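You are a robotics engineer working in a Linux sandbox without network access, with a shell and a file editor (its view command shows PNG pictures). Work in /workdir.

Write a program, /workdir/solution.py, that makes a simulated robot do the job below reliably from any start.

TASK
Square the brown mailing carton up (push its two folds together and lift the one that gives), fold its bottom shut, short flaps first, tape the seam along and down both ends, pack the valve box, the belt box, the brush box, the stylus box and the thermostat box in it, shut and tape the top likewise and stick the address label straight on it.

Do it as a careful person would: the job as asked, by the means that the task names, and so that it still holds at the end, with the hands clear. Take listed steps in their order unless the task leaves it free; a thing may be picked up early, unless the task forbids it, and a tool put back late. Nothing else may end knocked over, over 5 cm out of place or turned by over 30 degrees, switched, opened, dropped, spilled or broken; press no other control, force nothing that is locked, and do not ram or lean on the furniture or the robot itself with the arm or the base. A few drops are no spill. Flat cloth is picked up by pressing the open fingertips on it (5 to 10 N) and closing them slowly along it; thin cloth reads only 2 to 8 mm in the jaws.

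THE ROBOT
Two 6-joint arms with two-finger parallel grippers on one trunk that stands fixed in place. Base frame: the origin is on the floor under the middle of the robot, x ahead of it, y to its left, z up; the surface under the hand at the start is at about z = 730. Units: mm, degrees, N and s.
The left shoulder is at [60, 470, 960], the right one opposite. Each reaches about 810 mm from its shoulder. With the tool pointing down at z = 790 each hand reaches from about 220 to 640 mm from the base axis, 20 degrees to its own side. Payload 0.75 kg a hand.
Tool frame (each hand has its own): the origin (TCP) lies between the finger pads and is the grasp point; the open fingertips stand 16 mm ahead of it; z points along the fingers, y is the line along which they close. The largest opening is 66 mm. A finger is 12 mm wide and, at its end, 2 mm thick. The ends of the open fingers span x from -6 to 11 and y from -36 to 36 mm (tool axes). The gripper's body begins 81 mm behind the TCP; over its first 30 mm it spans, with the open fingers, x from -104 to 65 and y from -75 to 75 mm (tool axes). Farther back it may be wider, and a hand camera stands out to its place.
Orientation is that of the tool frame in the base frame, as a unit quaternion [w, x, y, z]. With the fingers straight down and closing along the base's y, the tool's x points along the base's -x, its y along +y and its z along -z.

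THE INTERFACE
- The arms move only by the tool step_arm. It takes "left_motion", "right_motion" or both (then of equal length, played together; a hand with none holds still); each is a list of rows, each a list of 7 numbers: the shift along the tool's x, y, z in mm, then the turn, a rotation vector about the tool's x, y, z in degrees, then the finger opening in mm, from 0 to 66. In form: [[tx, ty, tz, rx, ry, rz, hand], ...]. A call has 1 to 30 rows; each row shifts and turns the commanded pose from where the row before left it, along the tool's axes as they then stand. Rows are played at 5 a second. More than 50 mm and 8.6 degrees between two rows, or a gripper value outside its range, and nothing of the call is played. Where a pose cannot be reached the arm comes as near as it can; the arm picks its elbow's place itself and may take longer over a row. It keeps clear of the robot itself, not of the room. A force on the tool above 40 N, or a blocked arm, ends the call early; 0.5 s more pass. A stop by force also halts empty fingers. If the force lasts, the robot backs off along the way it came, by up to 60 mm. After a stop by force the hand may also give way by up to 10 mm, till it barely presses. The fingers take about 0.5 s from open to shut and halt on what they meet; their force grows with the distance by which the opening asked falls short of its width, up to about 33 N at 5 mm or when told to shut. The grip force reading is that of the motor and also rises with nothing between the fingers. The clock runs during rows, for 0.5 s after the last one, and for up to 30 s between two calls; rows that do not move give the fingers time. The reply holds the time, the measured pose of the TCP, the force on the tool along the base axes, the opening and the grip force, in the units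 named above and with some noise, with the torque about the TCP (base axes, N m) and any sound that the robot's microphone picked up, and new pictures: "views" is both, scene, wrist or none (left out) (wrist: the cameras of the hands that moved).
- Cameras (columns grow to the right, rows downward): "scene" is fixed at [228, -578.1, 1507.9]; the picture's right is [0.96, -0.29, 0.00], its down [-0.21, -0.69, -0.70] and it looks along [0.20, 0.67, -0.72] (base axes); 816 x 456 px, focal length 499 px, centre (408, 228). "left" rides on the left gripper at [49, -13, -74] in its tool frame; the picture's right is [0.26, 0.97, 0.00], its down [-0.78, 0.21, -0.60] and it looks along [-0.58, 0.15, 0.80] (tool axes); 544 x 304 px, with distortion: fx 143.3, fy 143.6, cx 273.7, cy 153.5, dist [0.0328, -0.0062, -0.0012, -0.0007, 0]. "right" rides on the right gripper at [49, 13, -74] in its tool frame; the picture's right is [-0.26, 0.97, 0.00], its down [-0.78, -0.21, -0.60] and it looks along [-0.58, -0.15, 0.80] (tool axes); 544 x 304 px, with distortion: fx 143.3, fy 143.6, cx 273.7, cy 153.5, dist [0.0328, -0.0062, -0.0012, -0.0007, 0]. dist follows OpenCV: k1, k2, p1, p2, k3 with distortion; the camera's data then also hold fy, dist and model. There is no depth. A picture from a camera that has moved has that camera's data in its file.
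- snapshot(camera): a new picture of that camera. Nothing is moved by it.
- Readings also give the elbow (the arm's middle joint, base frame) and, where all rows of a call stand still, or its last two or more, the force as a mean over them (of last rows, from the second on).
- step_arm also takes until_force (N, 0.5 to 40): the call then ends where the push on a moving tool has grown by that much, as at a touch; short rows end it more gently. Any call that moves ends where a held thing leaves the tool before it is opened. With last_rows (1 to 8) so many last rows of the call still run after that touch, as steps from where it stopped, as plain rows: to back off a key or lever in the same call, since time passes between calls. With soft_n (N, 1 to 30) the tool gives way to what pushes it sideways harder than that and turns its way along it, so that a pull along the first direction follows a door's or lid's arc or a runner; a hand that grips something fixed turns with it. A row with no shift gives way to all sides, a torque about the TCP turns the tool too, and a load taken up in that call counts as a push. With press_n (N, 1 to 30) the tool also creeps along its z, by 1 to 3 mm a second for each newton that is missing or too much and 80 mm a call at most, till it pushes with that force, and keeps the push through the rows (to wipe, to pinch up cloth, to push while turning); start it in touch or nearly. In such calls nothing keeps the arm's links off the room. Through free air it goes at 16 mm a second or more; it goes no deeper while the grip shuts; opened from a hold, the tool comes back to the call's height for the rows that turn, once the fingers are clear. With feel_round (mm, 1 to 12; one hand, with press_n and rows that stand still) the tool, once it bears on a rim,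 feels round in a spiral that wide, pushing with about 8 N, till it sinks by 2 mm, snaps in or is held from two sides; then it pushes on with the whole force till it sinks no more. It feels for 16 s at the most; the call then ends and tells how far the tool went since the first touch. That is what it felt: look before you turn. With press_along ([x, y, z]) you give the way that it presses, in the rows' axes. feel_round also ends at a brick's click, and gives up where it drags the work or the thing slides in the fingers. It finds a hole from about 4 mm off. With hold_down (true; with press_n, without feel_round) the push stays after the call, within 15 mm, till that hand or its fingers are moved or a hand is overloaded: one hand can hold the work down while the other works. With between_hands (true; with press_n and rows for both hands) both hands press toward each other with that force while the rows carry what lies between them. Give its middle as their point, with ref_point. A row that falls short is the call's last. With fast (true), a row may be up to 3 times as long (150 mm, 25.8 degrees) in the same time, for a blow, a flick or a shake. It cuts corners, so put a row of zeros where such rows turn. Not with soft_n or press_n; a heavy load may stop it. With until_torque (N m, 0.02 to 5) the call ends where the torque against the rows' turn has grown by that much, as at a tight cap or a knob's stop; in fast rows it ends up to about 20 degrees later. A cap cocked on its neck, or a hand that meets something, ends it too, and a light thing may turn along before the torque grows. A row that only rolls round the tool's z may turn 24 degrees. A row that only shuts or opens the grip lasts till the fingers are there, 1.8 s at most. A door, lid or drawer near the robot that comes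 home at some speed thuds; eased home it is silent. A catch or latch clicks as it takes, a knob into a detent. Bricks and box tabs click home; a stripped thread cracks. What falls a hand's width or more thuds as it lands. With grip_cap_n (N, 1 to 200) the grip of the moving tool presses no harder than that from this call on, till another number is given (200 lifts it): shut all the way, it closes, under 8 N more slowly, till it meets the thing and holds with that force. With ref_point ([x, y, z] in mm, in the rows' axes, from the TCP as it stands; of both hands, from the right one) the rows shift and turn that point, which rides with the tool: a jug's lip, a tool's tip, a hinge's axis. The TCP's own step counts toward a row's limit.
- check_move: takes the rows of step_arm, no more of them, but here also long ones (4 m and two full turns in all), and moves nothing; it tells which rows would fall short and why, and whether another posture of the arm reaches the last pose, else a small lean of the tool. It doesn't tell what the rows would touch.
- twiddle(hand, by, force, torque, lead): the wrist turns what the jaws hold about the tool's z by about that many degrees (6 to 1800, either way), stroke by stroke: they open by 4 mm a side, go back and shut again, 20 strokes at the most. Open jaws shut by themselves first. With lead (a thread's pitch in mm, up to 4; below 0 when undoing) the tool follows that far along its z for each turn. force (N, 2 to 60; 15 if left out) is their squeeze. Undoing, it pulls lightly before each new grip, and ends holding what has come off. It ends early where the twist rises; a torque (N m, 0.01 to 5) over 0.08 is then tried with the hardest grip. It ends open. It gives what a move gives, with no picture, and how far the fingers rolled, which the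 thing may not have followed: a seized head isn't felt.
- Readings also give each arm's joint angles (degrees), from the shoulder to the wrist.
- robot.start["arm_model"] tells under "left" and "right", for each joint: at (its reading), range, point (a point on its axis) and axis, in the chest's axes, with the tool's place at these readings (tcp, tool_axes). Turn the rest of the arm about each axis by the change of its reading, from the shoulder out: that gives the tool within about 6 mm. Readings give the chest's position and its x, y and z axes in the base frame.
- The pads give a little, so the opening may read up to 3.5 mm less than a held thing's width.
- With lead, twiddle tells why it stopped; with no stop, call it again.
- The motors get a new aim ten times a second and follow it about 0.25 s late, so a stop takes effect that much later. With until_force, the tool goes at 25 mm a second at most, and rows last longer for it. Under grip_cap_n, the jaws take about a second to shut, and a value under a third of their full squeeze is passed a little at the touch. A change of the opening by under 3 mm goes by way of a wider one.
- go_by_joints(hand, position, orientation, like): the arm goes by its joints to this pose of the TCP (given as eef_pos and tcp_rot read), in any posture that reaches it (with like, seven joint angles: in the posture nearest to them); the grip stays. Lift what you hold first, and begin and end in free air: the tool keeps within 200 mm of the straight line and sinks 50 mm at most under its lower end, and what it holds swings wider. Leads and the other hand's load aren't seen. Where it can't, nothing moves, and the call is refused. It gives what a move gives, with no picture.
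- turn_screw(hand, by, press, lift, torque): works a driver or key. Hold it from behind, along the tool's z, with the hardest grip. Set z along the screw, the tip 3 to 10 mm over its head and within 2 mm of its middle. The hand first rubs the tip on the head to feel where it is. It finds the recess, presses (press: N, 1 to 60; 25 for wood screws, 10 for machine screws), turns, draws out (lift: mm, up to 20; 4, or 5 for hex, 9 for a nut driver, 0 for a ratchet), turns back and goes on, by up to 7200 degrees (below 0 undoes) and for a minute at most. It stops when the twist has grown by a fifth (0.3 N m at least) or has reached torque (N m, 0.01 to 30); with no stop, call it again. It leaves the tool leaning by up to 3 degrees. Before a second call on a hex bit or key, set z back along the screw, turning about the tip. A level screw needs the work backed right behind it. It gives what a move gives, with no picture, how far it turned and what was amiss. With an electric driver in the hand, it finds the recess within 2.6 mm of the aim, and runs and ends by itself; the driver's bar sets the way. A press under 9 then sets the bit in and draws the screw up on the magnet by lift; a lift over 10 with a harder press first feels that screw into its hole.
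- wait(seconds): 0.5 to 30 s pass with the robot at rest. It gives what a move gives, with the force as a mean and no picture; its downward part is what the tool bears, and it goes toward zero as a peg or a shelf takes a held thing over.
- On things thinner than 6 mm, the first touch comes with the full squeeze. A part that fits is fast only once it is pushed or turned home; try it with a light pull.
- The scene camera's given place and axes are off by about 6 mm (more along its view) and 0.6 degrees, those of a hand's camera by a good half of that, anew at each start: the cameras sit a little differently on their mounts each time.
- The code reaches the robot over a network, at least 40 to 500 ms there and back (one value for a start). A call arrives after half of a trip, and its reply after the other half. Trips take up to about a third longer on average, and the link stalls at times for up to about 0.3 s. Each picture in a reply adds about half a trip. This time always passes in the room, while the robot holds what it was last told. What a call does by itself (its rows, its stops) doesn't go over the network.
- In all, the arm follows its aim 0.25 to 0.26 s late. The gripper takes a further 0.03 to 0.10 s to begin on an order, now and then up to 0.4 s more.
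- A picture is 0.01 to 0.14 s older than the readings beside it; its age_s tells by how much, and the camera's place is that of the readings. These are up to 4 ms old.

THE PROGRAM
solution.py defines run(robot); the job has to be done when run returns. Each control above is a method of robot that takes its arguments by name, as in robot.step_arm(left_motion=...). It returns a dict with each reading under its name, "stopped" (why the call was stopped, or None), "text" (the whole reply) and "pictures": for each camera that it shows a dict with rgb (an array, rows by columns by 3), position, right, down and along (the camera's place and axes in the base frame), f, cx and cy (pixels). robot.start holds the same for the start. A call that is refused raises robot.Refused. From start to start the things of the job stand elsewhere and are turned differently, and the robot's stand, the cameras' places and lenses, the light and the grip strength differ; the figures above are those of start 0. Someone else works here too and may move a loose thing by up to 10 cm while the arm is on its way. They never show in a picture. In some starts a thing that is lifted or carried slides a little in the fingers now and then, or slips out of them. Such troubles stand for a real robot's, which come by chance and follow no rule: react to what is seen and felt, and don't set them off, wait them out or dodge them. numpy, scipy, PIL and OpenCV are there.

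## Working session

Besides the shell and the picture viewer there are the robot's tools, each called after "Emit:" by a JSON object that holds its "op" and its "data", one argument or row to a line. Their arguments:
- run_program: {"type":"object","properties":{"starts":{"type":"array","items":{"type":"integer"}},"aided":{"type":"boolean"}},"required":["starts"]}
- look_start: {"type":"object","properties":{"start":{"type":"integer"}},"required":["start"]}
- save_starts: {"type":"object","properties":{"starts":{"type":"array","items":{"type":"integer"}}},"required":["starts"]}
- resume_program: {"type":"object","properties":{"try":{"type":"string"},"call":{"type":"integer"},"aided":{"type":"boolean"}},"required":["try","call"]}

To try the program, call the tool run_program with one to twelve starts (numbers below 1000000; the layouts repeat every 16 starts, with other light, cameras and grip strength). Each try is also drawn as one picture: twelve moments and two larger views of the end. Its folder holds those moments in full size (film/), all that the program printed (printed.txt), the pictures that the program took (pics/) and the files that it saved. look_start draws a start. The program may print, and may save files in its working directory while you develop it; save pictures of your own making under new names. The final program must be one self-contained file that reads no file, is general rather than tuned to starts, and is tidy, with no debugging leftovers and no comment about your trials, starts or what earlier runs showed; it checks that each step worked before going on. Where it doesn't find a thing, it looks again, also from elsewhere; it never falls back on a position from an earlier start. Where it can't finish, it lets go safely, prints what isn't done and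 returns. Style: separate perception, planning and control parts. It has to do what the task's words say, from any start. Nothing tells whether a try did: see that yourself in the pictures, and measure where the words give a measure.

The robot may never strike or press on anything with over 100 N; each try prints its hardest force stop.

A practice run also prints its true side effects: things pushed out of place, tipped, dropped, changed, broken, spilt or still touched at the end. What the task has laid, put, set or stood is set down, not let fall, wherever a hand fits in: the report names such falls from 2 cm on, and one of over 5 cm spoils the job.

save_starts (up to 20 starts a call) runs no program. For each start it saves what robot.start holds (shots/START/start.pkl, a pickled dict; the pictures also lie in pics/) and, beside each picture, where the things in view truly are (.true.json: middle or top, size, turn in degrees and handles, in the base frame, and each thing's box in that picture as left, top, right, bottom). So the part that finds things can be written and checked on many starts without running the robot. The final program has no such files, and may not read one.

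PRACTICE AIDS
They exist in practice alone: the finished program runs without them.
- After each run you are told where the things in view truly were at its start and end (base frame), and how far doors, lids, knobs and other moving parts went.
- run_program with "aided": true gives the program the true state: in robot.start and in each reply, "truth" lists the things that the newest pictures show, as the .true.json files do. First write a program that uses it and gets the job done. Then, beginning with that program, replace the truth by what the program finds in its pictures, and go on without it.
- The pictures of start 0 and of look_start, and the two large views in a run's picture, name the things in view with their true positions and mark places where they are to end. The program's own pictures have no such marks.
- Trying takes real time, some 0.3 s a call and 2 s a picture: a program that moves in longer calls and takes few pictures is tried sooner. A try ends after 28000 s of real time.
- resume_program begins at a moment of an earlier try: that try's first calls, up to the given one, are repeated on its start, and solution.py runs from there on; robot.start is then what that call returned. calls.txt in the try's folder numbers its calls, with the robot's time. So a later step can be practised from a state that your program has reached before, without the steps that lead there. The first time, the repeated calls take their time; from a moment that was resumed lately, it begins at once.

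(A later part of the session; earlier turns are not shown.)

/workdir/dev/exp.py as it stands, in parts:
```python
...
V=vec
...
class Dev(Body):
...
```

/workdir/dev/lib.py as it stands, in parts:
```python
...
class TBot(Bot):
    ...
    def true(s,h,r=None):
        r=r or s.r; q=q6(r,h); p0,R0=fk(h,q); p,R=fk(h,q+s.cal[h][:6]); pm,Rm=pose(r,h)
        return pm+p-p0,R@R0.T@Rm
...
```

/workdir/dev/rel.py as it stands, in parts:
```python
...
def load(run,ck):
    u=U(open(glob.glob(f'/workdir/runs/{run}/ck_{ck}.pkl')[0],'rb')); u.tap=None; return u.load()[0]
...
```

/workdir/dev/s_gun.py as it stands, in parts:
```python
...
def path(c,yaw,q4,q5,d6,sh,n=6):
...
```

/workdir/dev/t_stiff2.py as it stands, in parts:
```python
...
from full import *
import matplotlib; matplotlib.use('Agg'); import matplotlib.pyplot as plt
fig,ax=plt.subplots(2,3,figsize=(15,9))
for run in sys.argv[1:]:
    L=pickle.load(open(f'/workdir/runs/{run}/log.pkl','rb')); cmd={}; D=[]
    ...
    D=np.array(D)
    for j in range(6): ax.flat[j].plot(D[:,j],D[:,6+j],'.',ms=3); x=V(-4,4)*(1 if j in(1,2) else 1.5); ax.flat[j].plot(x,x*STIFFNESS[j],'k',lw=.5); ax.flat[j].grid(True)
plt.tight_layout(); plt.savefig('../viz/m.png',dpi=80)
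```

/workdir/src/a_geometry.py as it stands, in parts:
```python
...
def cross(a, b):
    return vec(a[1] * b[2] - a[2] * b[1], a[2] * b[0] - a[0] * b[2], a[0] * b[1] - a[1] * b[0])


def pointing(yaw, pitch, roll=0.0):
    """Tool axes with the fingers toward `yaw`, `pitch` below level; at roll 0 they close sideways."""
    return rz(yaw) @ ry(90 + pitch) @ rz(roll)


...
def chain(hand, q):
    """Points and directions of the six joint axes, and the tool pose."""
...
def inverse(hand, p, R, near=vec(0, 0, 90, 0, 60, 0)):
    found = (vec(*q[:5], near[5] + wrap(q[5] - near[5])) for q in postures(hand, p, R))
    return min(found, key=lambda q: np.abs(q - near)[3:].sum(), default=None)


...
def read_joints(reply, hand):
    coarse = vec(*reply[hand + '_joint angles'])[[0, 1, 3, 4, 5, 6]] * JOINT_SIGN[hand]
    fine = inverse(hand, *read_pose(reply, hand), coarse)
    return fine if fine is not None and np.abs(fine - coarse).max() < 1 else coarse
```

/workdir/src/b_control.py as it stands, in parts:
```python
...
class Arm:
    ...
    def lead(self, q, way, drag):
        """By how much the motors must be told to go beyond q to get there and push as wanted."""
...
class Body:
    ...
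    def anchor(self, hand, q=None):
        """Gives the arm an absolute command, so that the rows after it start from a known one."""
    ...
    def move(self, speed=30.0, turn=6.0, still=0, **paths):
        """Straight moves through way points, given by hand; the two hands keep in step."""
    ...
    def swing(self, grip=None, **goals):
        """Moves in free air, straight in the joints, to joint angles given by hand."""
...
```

View /workdir/viz/m.png

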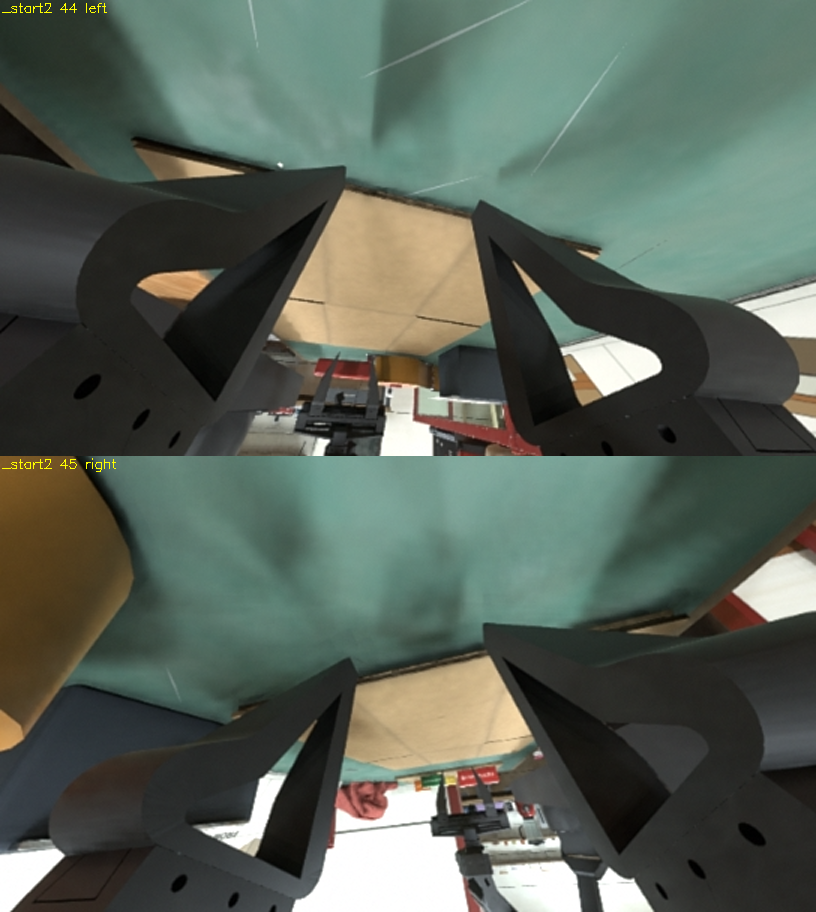

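```bash
cd /workdir/dev; python3 - <<'E'
s=open('t_stiff2.py').read()
s=s.replace("import matplotlib; matplotlib.use('Agg'); import matplotlib.pyplot as plt\nfig,ax=plt.subplots(2,3,figsize=(15,9))\n","ims=[np.full((400,400,3),255,np.uint8) for _ in range(6)]; SX=[6,4,4,12,6,4]; SY=[8,10,10,3,4,.6]; cols=iter([(255,0,0),(0,140,0),(0,0,255),(160,0,160),(0,0,0)]*3)\n")
s=s[:s.index("    for j in range(6): ax")]+'''    c=next(cols)
    for j in range(6):
        px=lambda x,y:(int(200+190*x/SX[j]),int(200-190*y/SY[j]))
        for x,y in D[:,[j,6+j]]: cv2.circle(ims[j],px(x,y),1,c,-1)
        cv2.line(ims[j],px(-20,-20*STIFFNESS[j]),px(20,20*STIFFNESS[j]),(0,0,0)); cv2.line(ims[j],(0,200),(400,200),(200,)*3); cv2.line(ims[j],(200,0),(200,400),(200,)*3); cv2.putText(ims[j],f'q{j+1} +-{SX[j]}deg +-{SY[j]}Nm',(5,15),0,.5,(0,0,0))
cv2.imwrite('../viz/m.png',np.vstack([np.hstack(ims[:3]),np.hstack(ims[3:])]))
'''
open('t_stiff2.py','w').write(s)
E
python3 t_stiff2.py 061_start0 062_start12 062_start11 062_start4
```

```text
(no output)
```

View /workdir/viz/m.png

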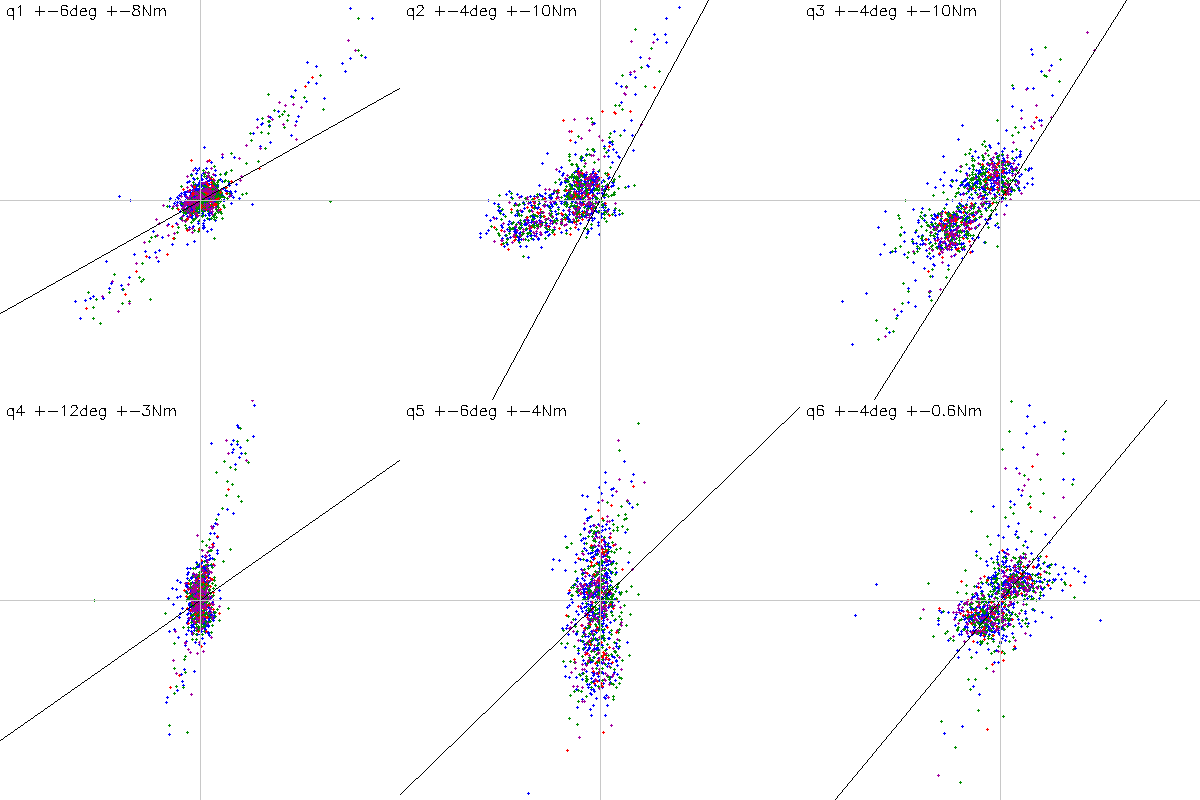

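```bash
cd /workdir/dev; cat t_id.py | head -70; cat t_press.py | head -40; cat t_wr.py | head -40
```

```text
import sys,glob; sys.path.insert(0,'/workdir/dev')
from lib import *
np.set_printoptions(precision=2)
def grav(h,q):
    c=chain(h,q); s,e,w=c['pts'][0],c['pts'][2],c['pts'][3]; R=c['R']
    pts=[(e,2),(w,3),(w+100*R[:,2],6),(w+100*R[:,0],6)]
    return np.array([[np.cross(a,P-o)@V(0,0,-9.81)/1000*(j<n) for j,(a,o) in enumerate(zip(c['axes'],c['pts']))] for P,n in pts]).T
K=np.radians(V(43,265,227,10,37,10.4))
for f in ('015_start0','015_start3'):
    L=pickle.load(open(f'runs/{f}/id.pkl','rb'))
    for h in SIDE:
        D=[x[h] for x in L[1:]]; print(f,h)
        big=D[0::3]; st=D[1::3]; sm=D[2::3]
        def res(x,S=st):
            o=[]
            for a,b_ in zip(big,S):
                p,R=fk(h,b_['qc']); dR=rot(x[:3]); qc=ik(h,dR@(p-V(400,0,1000))+V(400,0,1000)+x[3:6],dR@R,b_['qc'])
                e=qc-b_['qm']-np.sign(a['mv'])*x[6:12]+grav(h,qc)@x[12:16]/K
                o.append(e*(np.abs(a['mv'])>3))
            return np.array(o)
        s=least_squares(lambda x:res(x).ravel(),np.zeros(16)); x=s.x
        print(' off',x[:3],x[3:6],'fric',x[6:12],'mass',x[12:],'res',res(x).std(0))
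        print('  at once extra lag',np.array([(b_['qm']-a['qm'])*np.sign(a['mv']) for a,b_ in zip(big,st)]).mean(0), 'fk-vs-read',np.array([b_['qm']-b_['q'] for b_ in st]).std(0))
import sys; sys.path.insert(0,'/workdir/dev')
from exp import *
run=sys.argv[1]; L=pickle.load(open(glob.glob(f'/workdir/runs/{run}*/log.pkl')[0],'rb'))
rim=Place(V(*map(float,sys.argv[2:5])),float(sys.argv[5])); off=CAL[0]['right'][:6]
for r in L:
    if 'right_eef_pos' not in r or r.get('right_grip_width',0)>30 or r['right_grip_width']<15: continue
    q=read_joints(r,'right')+off; P,A,t,R=chain('right',q); p=t+R@on_gun(GUN_ROLLER)
    loc=rim.R.T@(p-rim.origin)
    if np.abs(loc).max()>200: continue
    J=np.cross(A,p-P).T/1000; C=J@np.diag(np.radians(1/STIFFNESS))@J.T*1000; C=rim.R.T@C@rim.R
    fr=np.abs(rim.R.T@J)@np.radians(FRICTION)*1000
    g=[x for x in r.get('truth',[]) if x['name'].endswith('gun')]; tr=''
    if g:
        t_=g[0]; G=rim.R; d=G.T@(V(*t_['handles'][0])-V(*t_['centre'])); c=G.T@(V(*t_['centre'])-rim.origin); Ln=np.degrees(np.arctan2(-d[0],d[2]))-10.6; co,s=cos_sin(Ln); tr=V(c[0]+141*s-48*co,c[1]-1.5*d[1],c[2]-141*co-48*s,Ln)
    print(r['n'],loc,'q',q.round(),'C uu vv zz uz',np.diag(C),C[0,2].round(1),'fr',fr.round(),'F',(rim.R.T@V(*r['right_force'])).round(),r['right_grip_width'],[l[7:] for l in r.get('text','').split('\n') if l.startswith('heard')])
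from dry2 import *
W=world(0); b=Rec(); spot=Place(V(390,-70,730),-90); pack=Place(V(370,60,730),-75); tape=Place(V(385,-30,730),-57)
sequence(b,W,spot,spot,pack,tape)
best={}
for tag,where,swing,rec,c in b.log:
    for h,(P,Q,mv) in rec.items():
        if not mv or where.startswith(('gaze','take_','put_')): continue
        for q in Q[-1:] if swing else Q:
            w=chain(h,q)[0][3]; d=np.linalg.norm(w-shoulder(h)); k=(tag,where.split(':')[0],h)
            e=best.setdefault(k,[0,None,999,None])
            if d>e[0]: e[:2]=d,w
            if d<e[2]: e[2:]=d,w
for k,(d,w,d2,w2) in best.items():
    p=spot if k[0]=='square' else tape if k[0][:4] in('tape',) else pack
    print(*k,round(d),p.local(w).round(),'|',round(d2),p.local(w2).round())
```

```bash
cd /workdir/dev; cat > t_stiff3.py <<'E'
import sys; sys.path.insert(0,'/workdir/dev')
from full import *
rows=[]
for run in sys.argv[1:]:
    L=pickle.load(open(f'/workdir/runs/{run}/log.pkl','rb')); cmd={}
    for r in L:
        kw=r.get('kw',{})
        if r.get('call')=='go_by_joints':
            w,x,y,z=kw['orientation']; cmd[kw['hand']]=(V(*kw['position']),Rotation.from_quat([x,y,z,w]).as_matrix())
        if r.get('call')=='step_arm':
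            if r['stopped']: break
            for h in SIDE:
                if h+'_motion' in kw:
                    p,R=cmd[h]
                    for row in kw[h+'_motion']: p=p+R@row[:3]; R=R@rot(row[3:6])
                    cmd[h]=p,R; q=read_joints(r,h); qc=inverse(h,p,R,q)
                    if qc is None or abs(q[4])<20: continue
                    pts,axes,tcp,Rm=chain(h,q); F=V(*r[h+'_force']); tau=-(np.cross((tcp-pts)/1000,F)*axes).sum(1)-axes@V(*r[h+'_moment'])
                    sag=Arm(h).lead(q,Way(tcp,Rm),np.zeros(6))
                    if np.abs((qc-q-sag)[[0,3,4]]).max()>1.8 and run==sys.argv[1]: print(r['n'],h[0],q.round().astype(int),'dq',(qc-q-sag).round(1),'tau',tau.round(1),'F',F.round(),'M',(V(*r[h+'_moment'])*100).round(),r[h+'_grip_width'])
E
python3 t_stiff3.py 061_start0 | awk 'NR%2==0' | head -60
```

```text
60 l [-42  37 102 -19  33  70] dq [-2.8  1.1 -0.4 -1.3 -0.7 -1.2] tau [-3.7  2.6 -0.8 -1.4 -0.7 -0.4] F [ 1. 12.  9.] M [ 32.  -8. -41.] 59.9
76 l [-20  36 123  86 -68 -23] dq [-3.5  0.4 -0.7 -0.8 -0.9 -0.2] tau [-4.1  0.  -2.5 -1.4 -0.1 -0.2] F [-3. 18.  3.] M [ 10.  -9. -25.] 39.8
77 l [ -19   27  137   67  -84 -105] dq [-3.  -0.5  0.1 -0.4  0.1 -0.3] tau [-4.1 -2.1 -1.3  0.3 -1.2 -0.1] F [ 3. 13. -6.] M [-2. -6. -8.] 40.1
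78 l [ -19   34  135   67  -87 -100] dq [-3.   0.6 -0.8 -0.4 -0.4  0.6] tau [-2.6  0.4 -2.3 -0.5  0.6  0.2] F [-4. 14.  4.] M [31. 19. -2.] 40.1
88 l [-39  27  73 -24  59  58] dq [ 2.   1.1 -0.9  0.8 -0.3  0.1] tau [ 3.4 -0.4 -2.9  0.5 -2.3  0.1] F [-12.   3.  -1.] M [-2. -8. 15.] 0.1
89 l [-37  30  70 -25  59  59] dq [ 2.2  1.7 -0.9  1.1 -0.2  0.2] tau [ 3.5  2.3 -1.4  1.  -2.2  0.2] F [-13.   4.   4.] M [-16.   9.  12.] 0.1
90 r [ 65  22  84  22  46 140] dq [2.2 0.  1.5 0.3 0.1 0.2] tau [2.4 2.5 4.2 0.2 2.2 0.1] F [7. 7. 5.] M [-6. -9.  7.] 0.1
112 r [ 42  21 108  61  34 -91] dq [ 3.1  0.4 -1.3  2.3 -0.   0.7] tau [ 3.5 -0.6 -5.6  2.3 -1.1  0.5] F [ -6. -21.   2.] M [-26. -15.  60.] 60.0
113 r [ 38  24 100  57  45 -94] dq [ 3.4  0.7 -1.4  1.8  0.1  0.1] tau [ 4.1 -0.9 -5.4  2.3 -1.6  0.2] F [ -6. -21.   1.] M [-9.  9. 31.] 60.1
135 r [ 36  34  86  53  57 -98] dq [ 5.5  0.7 -0.6  3.1 -0.1  0.6] tau [ 7.7 -0.2 -2.5  3.1 -0.6  0.6] F [  3. -21.   1.] M [-33. -11.  81.] 59.6
163 r [ 22  -2 116 -29 -28  37] dq [ 0.8 -0.2  0.   2.4 -0.6 -2.4] tau [-0.1 -0.6 -0.3  0.  -0.2  0. ] F [ 1.  1. -0.] M [-9. 11. -9.] 21.7
169 r [ 34   4 125  -2 -39  15] dq [ 2.2 -0.9 -1.9  0.2 -0.9  1.2] tau [ 2.9 -5.8 -4.9  0.1 -2.2  1.1] F [  3.  -5. -12.] M [-76. -76.  -4.] 23.7
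176 l [-39  31  81 -43  54  89] dq [ 0.3  3.5  1.3  2.7 -1.   0.3] tau [-0.6 13.7  7.9  2.8 -0.1  0.3] F [-1.  3. 26.] M [-13.  47.   2.] 0.0
181 r [  86   43   66   77  -57 -121] dq [-2.7  0.2  0.  -1.8 -0.8 -1.7] tau [-3.8 -3.2  0.1 -0.5 -2.6 -1.1] F [-2. 12. -5.] M [91. 58. 22.] 23.3
183 r [  86   45   70   74  -58 -114] dq [-2.2  1.8 -0.9 -1.3 -1.2 -1.7] tau [-3.  -0.1  1.2 -0.1 -1.5 -1. ] F [-2.  6. -1.] M [76. 64. 14.] 23.5
185 r [ 84  35  84  67 -56 -88] dq [-3.8  0.2  0.2 -0.6 -0.8 -0.7] tau [-5.9 -2.   1.8  0.8 -2.6 -0.6] F [-4. 16. -2.] M [ 59.  26. -19.] 23.5
187 r [ 71  10  95  71 -40 -67] dq [ 0.1 -1.3  0.5 -2.1 -0.7  1.1] tau [-1.2 -4.2 -0.9 -0.2 -1.4 -0.1] F [ 3. 10. -4.] M [ 5.  6. -5.] 22.4
211 l [-26  22 130  63 -77  72] dq [-2.2 -0.7 -1.1 -0.2 -0.   0. ] tau [-3.3 -3.  -3.  -0.4 -1.6  0.1] F [ 1. 11. -7.] M [26. 14. -5.] 60.5
212 l [-30  17 131  98 -34 127] dq [-3.9  0.8 -1.8 -1.8 -0.2 -0.8] tau [-4.3 -1.8 -6.1 -2.1 -1.3 -0.4] F [-5. 22.  0.] M [  1.  -2. -52.] 59.6
213 l [-31  22 131  90 -33 136] dq [-3.6  0.7 -1.6 -2.  -1.  -0.3] tau [-4.2 -0.7 -4.7 -1.6 -1.4 -0.4] F [-3. 21.  4.] M [  2.  12. -66.] 59.9
217 r [ 55 -16 103   2  60   0] dq [ 1.2 -0.5  0.8 -2.  -1.2  1.8] tau [ 0.1 -0.1  1.3  0.   0.8  0.1] F [3. 3. 2.] M [-6.  8.  9.] 0.1
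223 r [ 62  28  85  27  40 134] dq [ 1.8  0.2 -0.3 -0.9  0.   1. ] tau [ 3.4 -0.2  3.2  0.5  2.4  0.2] F [11.  9. -1.] M [-9. -2. 21.] 0.1
224 r [ 64  27  89  27  36 134] dq [ 2.1  0.8 -0.2 -0.9  0.2  1. ] tau [3.3 1.2 3.9 0.4 2.5 0.2] F [10.  9.  1.] M [ -7. -15.  15.] 0.1
324 l [-11 -68 141   2  82   3] dq [-2.5 -0.6  0.6  1.2 -0.1 -3.1] tau [ 0.2  0.3  1.2  0.1  0.3 -0. ] F [ 0. -1.  3.] M [10.  5. -1.] 0.3
351 r [ 39  34  99  54  37 -94] dq [ 3.7  0.4 -0.9  2.4  0.   0.6] tau [ 5.6 -0.6 -4.   2.3 -0.5  0.5] F [ -0. -20.   3.] M [-28.   5.  71.] 60.3
352 r [ 40  35  97  54  39 -94] dq [ 3.9  0.5 -1.   2.  -0.1  0.4] tau [ 4.3 -1.  -5.1  2.1 -1.2  0.3] F [ -4. -20.   3.] M [ -8. -10.  37.] 60.3
391 l [-23  29 133  78 -53 -22] dq [-2.8  0.3 -0.9 -0.9 -0.9 -0.6] tau [-3.5 -0.1 -3.5 -1.3 -0.7 -0.3] F [-4. 19.  4.] M [ -4.  -4. -46.] 60.2
392 r [  26   45   76   43   69 -114] dq [ 4.7  1.  -0.4  1.8  0.8  0.4] tau [ 5.9 -0.1 -1.9  2.5 -0.9  0.2] F [ -1. -16.   2.] M [-10. -10.  28.] 60.4
423 r [ 35  15 131   2 -55  10] dq [ 2.4 -1.7 -0.8 -0.1 -0.5  1.8] tau [ 3.5 -5.2 -4.1 -0.6 -1.9  1. ] F [  3.  -6. -11.] M [-75. -75.   0.] 23.3
430 l [-39  39  82 -49  50 100] dq [ 0.2  3.3  1.1  2.6 -1.   0.2] tau [ 0.4 13.3  5.9  2.5 -1.6  0.3] F [-5.  5. 26.] M [-9. 48.  3.] 0.0
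435 r [  87   52   66   73  -60 -112] dq [-2.2 -1.2  0.1 -0.3 -0.9 -2.2] tau [-5.3 -4.2  0.1 -0.3 -3.7 -1.1] F [-3. 16. -8.] M [93. 68. 15.] 23.0
437 r [  86   56   65   72  -62 -108] dq [-1.9  0.4 -0.5 -0.5 -0.8 -1.2] tau [-0.4  0.1 -0.7 -1.   0.6 -0.8] F [-3. -7. -0.] M [61. 54.  8.] 23.2
439 r [ 82  39  90  61 -61 -65] dq [-2.9 -0.2  1.2  1.2 -0.3 -0.9] tau [-4.8  0.6  2.8  1.3 -1.5 -0.5] F [-4. 12.  0.] M [ 44.  20. -14.] 23.4
462 r [ 40  35  97  54  38 -95] dq [ 3.7 -1.3  0.2  1.9 -0.2  1.3] tau [ 4.9 -1.8 -0.2  1.4  1.6  0.5] F [ 9. -6. -4.] M [-16.  -8.  59.] 60.6
```

```bash
cd /workdir; python3 - <<'E'
import json,glob
f=glob.glob('shots/0/pics/*scene*.true.json')+glob.glob('shots/0/*scene*.true.json')
d=json.load(open(f[0]))
d=d['things'] if isinstance(d,dict) and 'things' in d else d
for t in d:
    if 'flap' not in t['name']: print(t['name'],t.get('centre'),t.get('size'),t.get('yaw'))
E
cat > solution.py <<'E'
import sys; sys.path.insert(0,'/workdir/dev')
from exp import *
def run(robot):
    b=Dev(robot,0)
    try:
        for x,y,yaw,pitch in (560,170,-90,45),(560,170,10,50),(300,175,-100,50),(300,175,20,75):
            R=pointing(yaw,pitch); w=lambda z,*f:Way(V(x,y,730+z),R,0,V(*f) if f else NO_FORCE,FINGERTIP)
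            b.swing(0,left=inverse('left',w(150).tcp,R)); b.move(left=w(20)); b.move(left=[w(4),w(3,0,0,-3)],speed=5)
            for f in (0,0,-3),(0,0,-5),(0,0,-7),(0,0,-9),(0,0,-7),(0,0,-5),(0,0,-3),(0,0,-7),(2,0,-7),(4,0,-7),(2,0,-7),(-2,0,-7),(-4,0,-7),(-2,0,-7),(0,0,-7),(0,1.5,-7),(0,3,-7),(0,1.5,-7),(0,-1.5,-7),(0,-3,-7),(0,-1.5,-7),(0,0,-3):
                try: b.move(left=w(3,*f),still=3)
                except Trouble as e: print(e); b.move(left=w(30)); b.anchor('left'); b.move(left=w(4),speed=5)
            b.move(left=w(150))
    finally: pickle.dump(b.robot.log,open('log.pkl','wb'))
E
```

```text
brown mailing carton [394.0, 5.0, 732.0] [220.0, 101.0, 4.0] -94.0
valve box [498.0, 416.0, 758.0] [104.0, 38.0, 38.0] -32.0
brown mailing carton inside None [208.0, 148.0] -94.0
belt box [445.0, 312.0, 751.0] [84.0, 55.0, 24.0] -32.0
brush box [391.0, 477.0, 753.0] [66.0, 42.0, 28.0] -32.0
stylus box [358.0, 361.0, 750.0] [50.0, 36.0, 22.0] -32.0
thermostat box [294.0, 418.0, 755.0] [46.0, 46.0, 32.0] -32.0
address label [545.0, -254.0, 805.0] [76.0, 114.0, 0.0] -104.0
brown mailing carton left wall [396.0, 35.0, 738.0] None None
brown mailing carton back wall [383.0, -155.0, 741.0] None None
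order board [397.0, 401.0, 734.0] [200.0, 300.0, 9.0] -122.0
```

```bash
cd /workdir; sed -i 's/(560,170,-90,45),(560,170,10,50),(300,175,-100,50),(300,175,20,75)/(540,135,-90,55),(520,155,10,52),(280,160,-100,55),(330,175,20,85)/' solution.py
```

```text
(no output)
```

Emit:
{"op": "run_program", "data": {
  "starts": [0],
  "aided": true
}}

```text
start 0: the program ran to its end; ended at 172 s after 106 calls; force stops 0; side effects: none; picture: runs/063_start0/film.png
truly, at the start (base frame, mm): brown mailing carton middle [394.0, 5.0, 732.0], turned -94.0 degrees; valve box middle [498.0, 416.0, 758.0], turned -32.0 degrees; brown mailing carton inside top [350.0, 8.0, 813.0], turned -94.0 degrees; belt box middle [445.0, 312.0, 751.0], turned -32.0 degrees; brush box middle [391.0, 477.0, 753.0], turned -32.0 degrees; stylus box middle [358.0, 361.0, 750.0], turned -32.0 degrees; thermostat box middle [294.0, 418.0, 755.0], turned -32.0 degrees; address label middle [545.0, -254.0, 805.0], turned -104.0 degrees; brown mailing carton left bottom flap middle [309.0, 41.0, 738.0], turned to 0.0 degrees (shut 90.0, open 0.0); brown mailing carton front bottom flap middle [303.0, 11.0, 732.0], turned to 0.0 degrees (shut 90.0, open 0.0); brown mailing carton left wall middle [396.0, 35.0, 738.0], turned to 2.0 degrees (shut 90.0, open 0.0); brown mailing carton back bottom flap middle [292.0, -149.0, 741.0], turned to 0.0 degrees (shut 90.0, open 0.0); brown mailing carton back wall middle [383.0, -155.0, 741.0], turned to 178.0 degrees (shut 90.0, open 0.0); brown mailing carton right bottom flap middle [294.0, -179.0, 735.0], turned to -0.0 degrees (shut 90.0, open 0.0); brown mailing carton left top flap middle [483.0, 29.0, 738.0], turned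 to 0.0 degrees (shut 90.0, open 0.0); order board middle [397.0, 401.0, 734.0], turned -122.0 degrees
truly, at the end (base frame, mm): brown mailing carton middle [394.0, 5.0, 732.0], turned -94.0 degrees; valve box middle [498.0, 416.0, 758.0], turned -32.0 degrees; brown mailing carton inside top [350.0, 8.0, 813.0], turned -94.0 degrees; belt box middle [445.0, 312.0, 751.0], turned -32.0 degrees; brush box middle [391.0, 477.0, 753.0], turned -32.0 degrees; stylus box middle [358.0, 361.0, 750.0], turned -32.0 degrees; thermostat box middle [294.0, 418.0, 755.0], turned -32.0 degrees; address label middle [545.0, -254.0, 805.0], turned -104.0 degrees; brown mailing carton left bottom flap middle [309.0, 41.0, 738.0], turned to 0.0 degrees (shut 90.0, open 0.0); brown mailing carton front bottom flap middle [303.0, 11.0, 732.0], turned to 0.0 degrees (shut 90.0, open 0.0); brown mailing carton left wall middle [396.0, 35.0, 738.0], turned to 2.0 degrees (shut 90.0, open 0.0); brown mailing carton back bottom flap middle [292.0, -149.0, 741.0], turned to 0.0 degrees (shut 90.0, open 0.0); brown mailing carton left top flap middle [483.0, 29.0, 738.0], turned to 0.0 degrees (shut 90.0, open 0.0); brown mailing carton back wall middle [383.0, -155.0, 741.0], turned to 178.0 degrees (shut 90.0, open 0.0); brown mailing carton right bottom flap middle [294.0, -179.0, 735.0], turned to -0.0 degrees (shut 90.0, open 0.0); order board middle [397.0, 401.0, 734.0], turned -122.0 degrees
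truly, parts that move: brown mailing carton left bottom flap turns from 90 (shut) to 0 (open) degrees: 0 at the start, 0 to 0 on the way, 0 at the end; brown mailing carton front bottom flap turns from 90 (shut) to 0 (open) degrees: 0 at the start, 0 to 0 on the way, 0 at the end; brown mailing carton left wall turns from 90 (shut) to 0 (open) degrees: 2 at the start, 2 to 2 on the way, 2 at the end; brown mailing carton back bottom flap turns from 90 (shut) to 0 (open) degrees: 0 at the start, 0 to 0 on the way, 0 at the end; brown mailing carton back wall turns from 90 (shut) to 0 (open) degrees: 178 at the start, 178 to 178 on the way, 178 at the end; brown mailing carton right bottom flap turns from 90 (shut) to 0 (open) degrees: -0 at the start, -0 to -0 on the way, -0 at the end; brown mailing carton left top flap turns from 90 (shut) to 0 (open) degrees: 0 at the start, 0 to 0 on the way, 0 at the end; brown mailing carton front top flap turns from 90 (shut) to 0 (open) degrees: 0 at the start, 0 to 0 on the way, 0 at the end
```

```bash
cd /workdir/dev; cat > t_stiff4.py <<'E'
import sys; sys.path.insert(0,'/workdir/dev')
from full import *
L=pickle.load(open(f'/workdir/runs/063_start0/log.pkl','rb')); cmd={}; D=[]; h='left'
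for r in L:
    kw=r.get('kw',{})
    if r.get('call')=='go_by_joints':
        w,x,y,z=kw['orientation']; cmd[kw['hand']]=(V(*kw['position']),Rotation.from_quat([x,y,z,w]).as_matrix())
    if r.get('call')=='step_arm' and h+'_motion' in kw:
        p,R=cmd[h]
        for row in kw[h+'_motion']: p=p+R@row[:3]; R=R@rot(row[3:6])
        cmd[h]=p,R; q=read_joints(r,h); qc=inverse(h,p,R,q)
        if h+'_mean force' not in r: continue
        pts,axes,tcp,Rm=chain(h,q); F=V(*r[h+'_mean force']); tip=tcp+Rm@FINGERTIP
        J=np.cross(axes,(tip-pts)/1000); sag=Arm(h).lead(q,Way(tcp,Rm),np.zeros(6)); D.append((q,qc-q-sag,J,F,tip,V(*r[h+'_moment'])))
pickle.dump(D,open('st4.pkl','wb'))
if __name__=='__main__':
  for k,(q,dq,J,F,tip,M) in enumerate(D):
    if k%22==0: print('q',q.round())
    if k<44: print(k%22,'dq',dq.round(1),'JtF',(-J@F).round(1),'F',F.round(),'tip',tip.round(1))
E
python3 t_stiff4.py
```

```text
q [-25.  54.  71. -41.  47.  95.]
0 dq [-0.2  1.1  0.1  0.5 -0.1  0.2] JtF [-0.1  3.   0.8  0.3 -0.5 -0. ] F [-3.  2.  6.] tip [538.8 134.4 729.3]
1 dq [-0.1  1.3  0.4  1.1 -0.3  0.3] JtF [ 0.3  5.   1.7  0.6 -0.7 -0. ] F [-3.  2. 10.] tip [538.9 134.4 729.2]
2 dq [ 0.1  1.6  0.6  1.3 -0.1  0.1] JtF [0.4 6.3 3.5 1.  0.2 0. ] F [ 1. -1. 10.] tip [538.8 134.3 729.3]
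3 dq [ 0.3  2.   0.7  1.7 -0.   0. ] JtF [ 1.   6.8  3.3  1.1 -0.3 -0. ] F [-1. -1. 12.] tip [538.8 134.4 729.4]
4 dq [ 0.3  1.7  0.8  0.4 -0.1  0.2] JtF [ 1.   4.6  1.2  0.6 -1.  -0. ] F [-5.  1. 10.] tip [538.8 134.3 729.4]
5 dq [ 0.1  1.4  0.4  0.3 -0.1  0.1] JtF [-0.   3.7  1.8  0.5 -0.   0. ] F [-0.  0.  6.] tip [538.8 134.3 729.4]
6 dq [ 0.   1.1  0.3 -0.5 -0.2  0. ] JtF [ 0.1  1.7 -0.1  0.1 -0.7 -0. ] F [-3.  2.  5.] tip [538.7 134.3 729.5]
7 dq [ 0.1  1.5  1.   0.9 -0.5 -0. ] JtF [ 0.9  4.4  1.4  0.7 -0.8 -0. ] F [-4.  1.  9.] tip [538.8 134.4 729.3]
8 dq [ 1.   1.4  0.8  0.7 -1.2  0. ] JtF [ 2.1  4.1  0.2  0.7 -1.8 -0. ] F [-8.  2. 10.] tip [538.8 134.4 729.4]
9 dq [ 1.9  1.4  0.3  1.1 -1.5  0. ] JtF [ 2.   6.3  2.1  1.1 -1.1 -0. ] F [-5. -0. 13.] tip [538.9 134.4 729.3]
10 dq [ 1.   1.8 -0.   1.4 -0.3 -0.1] JtF [ 1.2  6.3  2.9  1.1 -0.4 -0. ] F [-2. -1. 11.] tip [538.8 134.4 729.4]
11 dq [-0.6  2.   0.4  1.1  1.1 -0.1] JtF [-0.7  5.5  3.8  0.8  0.8  0. ] F [ 4. -1.  8.] tip [538.7 134.3 729.4]
12 dq [-1.5  2.1  0.8  0.8  1.2  0.2] JtF [-1.9  5.8  4.4  0.7  1.4  0. ] F [ 6. -0.  8.] tip [537.5 134.7 729.7]
13 dq [-0.6  1.9  0.8  0.6  0.2  0.1] JtF [-0.4  5.   2.6  0.6  0.1 -0. ] F [0. 0. 9.] tip [537.4 134.8 729.6]
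14 dq [ 0.3  1.9  0.5  0.5 -0.2  0. ] JtF [-0.1  6.4  3.7  0.9  0.4 -0. ] F [ 1. -1. 10.] tip [537.5 134.8 729.6]
15 dq [ 1.3  1.9  0.5  1.5 -0.2 -0.1] JtF [1.6 6.6 3.8 1.4 0.1 0. ] F [ 0. -4. 11.] tip [537.4 134.9 729.7]
16 dq [ 2.3  2.   0.5  2.4 -0.1 -0.1] JtF [ 3.5  7.   3.9  1.8 -0.3  0. ] F [-1. -6. 12.] tip [537.4 135.  729.7]
17 dq [ 1.4  2.1  0.2  1.4  0.2 -0.1] JtF [ 1.2  7.6  4.8  1.5  0.6 -0. ] F [ 2. -4. 12.] tip [537.5 134.8 729.7]
18 dq [-0.9  1.8  0.3  0.3 -0.3 -0.2] JtF [-0.6  4.7  0.2  0.1 -1.5 -0. ] F [-7.  6. 12.] tip [537.5 134.8 729.6]
19 dq [-1.9  1.6  0.3 -0.3 -0.3 -0.1] JtF [-2.9  4.8  1.1 -0.2 -0.5  0. ] F [-3.  8. 11.] tip [537.5 134.2 729.4]
20 dq [-1.   1.6  0.4  0.8 -0.4 -0.3] JtF [-1.5  6.3  2.9  0.5  0.  -0. ] F [ 0.  3. 11.] tip [537.5 134.4 729.4]
21 dq [-0.1  1.2  0.   0.3 -0.2 -0.3] JtF [-0.3  2.6  0.5  0.2 -0.5 -0. ] F [-3.  2.  6.] tip [538.  134.  729.7]
q [ -47.   47.   89.   61.   34. -103.]
0 dq [-0.2  1.1  0.  -0.5 -0.2 -0.1] JtF [-1.   2.9  0.2 -0.2 -1.1  0. ] F [-3.  4.  7.] tip [515.9 139.8 736.9]
1 dq [-0.3  1.4  0.2 -1.2 -0.2  0. ] JtF [-0.9  4.4  1.3 -0.5 -0.9 -0. ] F [-2.  3. 10.] tip [515.9 139.7 736.8]
2 dq [-0.4  1.7  0.5 -1.1 -0.3  0.2] JtF [-0.6  5.5  2.4 -0.7 -0.6  0. ] F [-1.  2. 11.] tip [516.1 140.  736.8]
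3 dq [-0.5  1.9  0.8 -1.7 -0.3  0.1] JtF [-0.4  7.5  4.  -1.  -0.4 -0. ] F [ 1.  0. 13.] tip [516.4 140.  737. ]
4 dq [-0.4  1.6  0.7 -0.9 -0.4 -0. ] JtF [-0.5  6.6  2.4 -0.7 -1.  -0. ] F [-3.  3. 14.] tip [516.4 140.  737. ]
5 dq [-0.4  1.4  0.6  0.  -0.5 -0.2] JtF [-0.9  4.3  0.9 -0.4 -1.1  0. ] F [-3.  4. 10.] tip [516.2 140.  737.1]
6 dq [-0.2  1.1  0.4  0.1 -0.5  0.1] JtF [-0.1  3.2  0.1 -0.1 -0.9 -0. ] F [-5.  4.  8.] tip [516.3 139.7 737.2]
7 dq [-0.3  1.6  0.6 -1.5 -0.5  0.2] JtF [-0.4  6.4  3.3 -0.9 -0.4  0. ] F [ 0.  1. 12.] tip [516.4 139.8 737.1]
8 dq [ 0.4  1.6  0.4 -0.2 -0.3  0. ] JtF [ 1.2  6.1  2.6 -0.6 -0.2 -0. ] F [-4. -0. 12.] tip [516.5 139.8 737. ]
9 dq [ 1.4  1.5  0.1  0.1 -0.3  0.1] JtF [ 2.3  4.7  1.4 -0.2 -0.1 -0. ] F [-6. -0. 10.] tip [516.4 139.6 737.2]
10 dq [ 0.5  1.6  0.2 -1.1 -0.3  0.4] JtF [ 0.9  5.5  1.8 -0.4 -0.6 -0. ] F [-5.  1. 12.] tip [516.5 139.6 737.1]
11 dq [-1.4  1.7  1.  -1.1 -0.3 -0.4] JtF [-2.2  5.5  3.4 -1.1 -0.6 -0. ] F [4. 2. 9.] tip [516.6 140.  737. ]
12 dq [-2.3  1.8  1.  -2.3 -0.1  0.1] JtF [-3.8  6.4  4.2 -1.5 -0.9 -0. ] F [ 7.  3. 10.] tip [516.6 140.  737. ]
13 dq [-1.5  1.7  1.  -1.  -0.3 -0. ] JtF [-2.3  6.   3.2 -1.1 -0.8  0. ] F [ 3.  3. 11.] tip [516.7 140.1 737. ]
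14 dq [-0.5  1.7  0.7 -0.5 -0.2 -0.3] JtF [-0.3  6.3  3.4 -0.9 -0.3 -0. ] F [ 1.  0. 11.] tip [516.6 139.9 737.1]
15 dq [ 0.4  1.8  0.8 -0.6  0.3 -0.2] JtF [ 0.2  5.3  3.5 -0.8  0.2 -0. ] F [ 2. -2.  8.] tip [516.5 140.  737.2]
16 dq [ 1.3  1.9  0.7 -0.8  0.9 -0.1] JtF [ 2.4  6.2  5.5 -1.   1.5  0. ] F [ 4. -8.  8.] tip [516.4 140.1 737.2]
17 dq [ 0.4  1.8  0.7 -0.7  0.4 -0.1] JtF [ 0.2  4.7  3.1 -0.7  0.2  0. ] F [ 2. -2.  7.] tip [516.4 140.  737.2]
18 dq [-1.5  1.6  0.5 -0.8 -0.6  0.1] JtF [-1.6  5.9  3.6 -1.1 -0.5 -0. ] F [ 4.  1. 10.] tip [516.6 139.8 737. ]
19 dq [-2.3  1.6  0.2 -1.3 -1.   0.6] JtF [-2.7  5.8  2.  -0.8 -1.6 -0. ] F [ 0.  6. 12.] tip [516.6 139.7 736.9]
20 dq [-1.4  1.6  0.4 -1.1 -0.7  0.3] JtF [-1.8  6.1  2.5 -0.8 -1.1  0. ] F [-0.  4. 12.] tip [516.5 139.7 736.9]
21 dq [-0.4  1.2 -0.  -0.3  0.1  0.2] JtF [-0.4  3.   0.3 -0.2 -0.9  0. ] F [-4.  4.  7.] tip [516.3 139.6 737.2]
q [-39.  29. 131. -83.  29. 143.]
q [-51.  31. 111.  11.  34. -76.]
```

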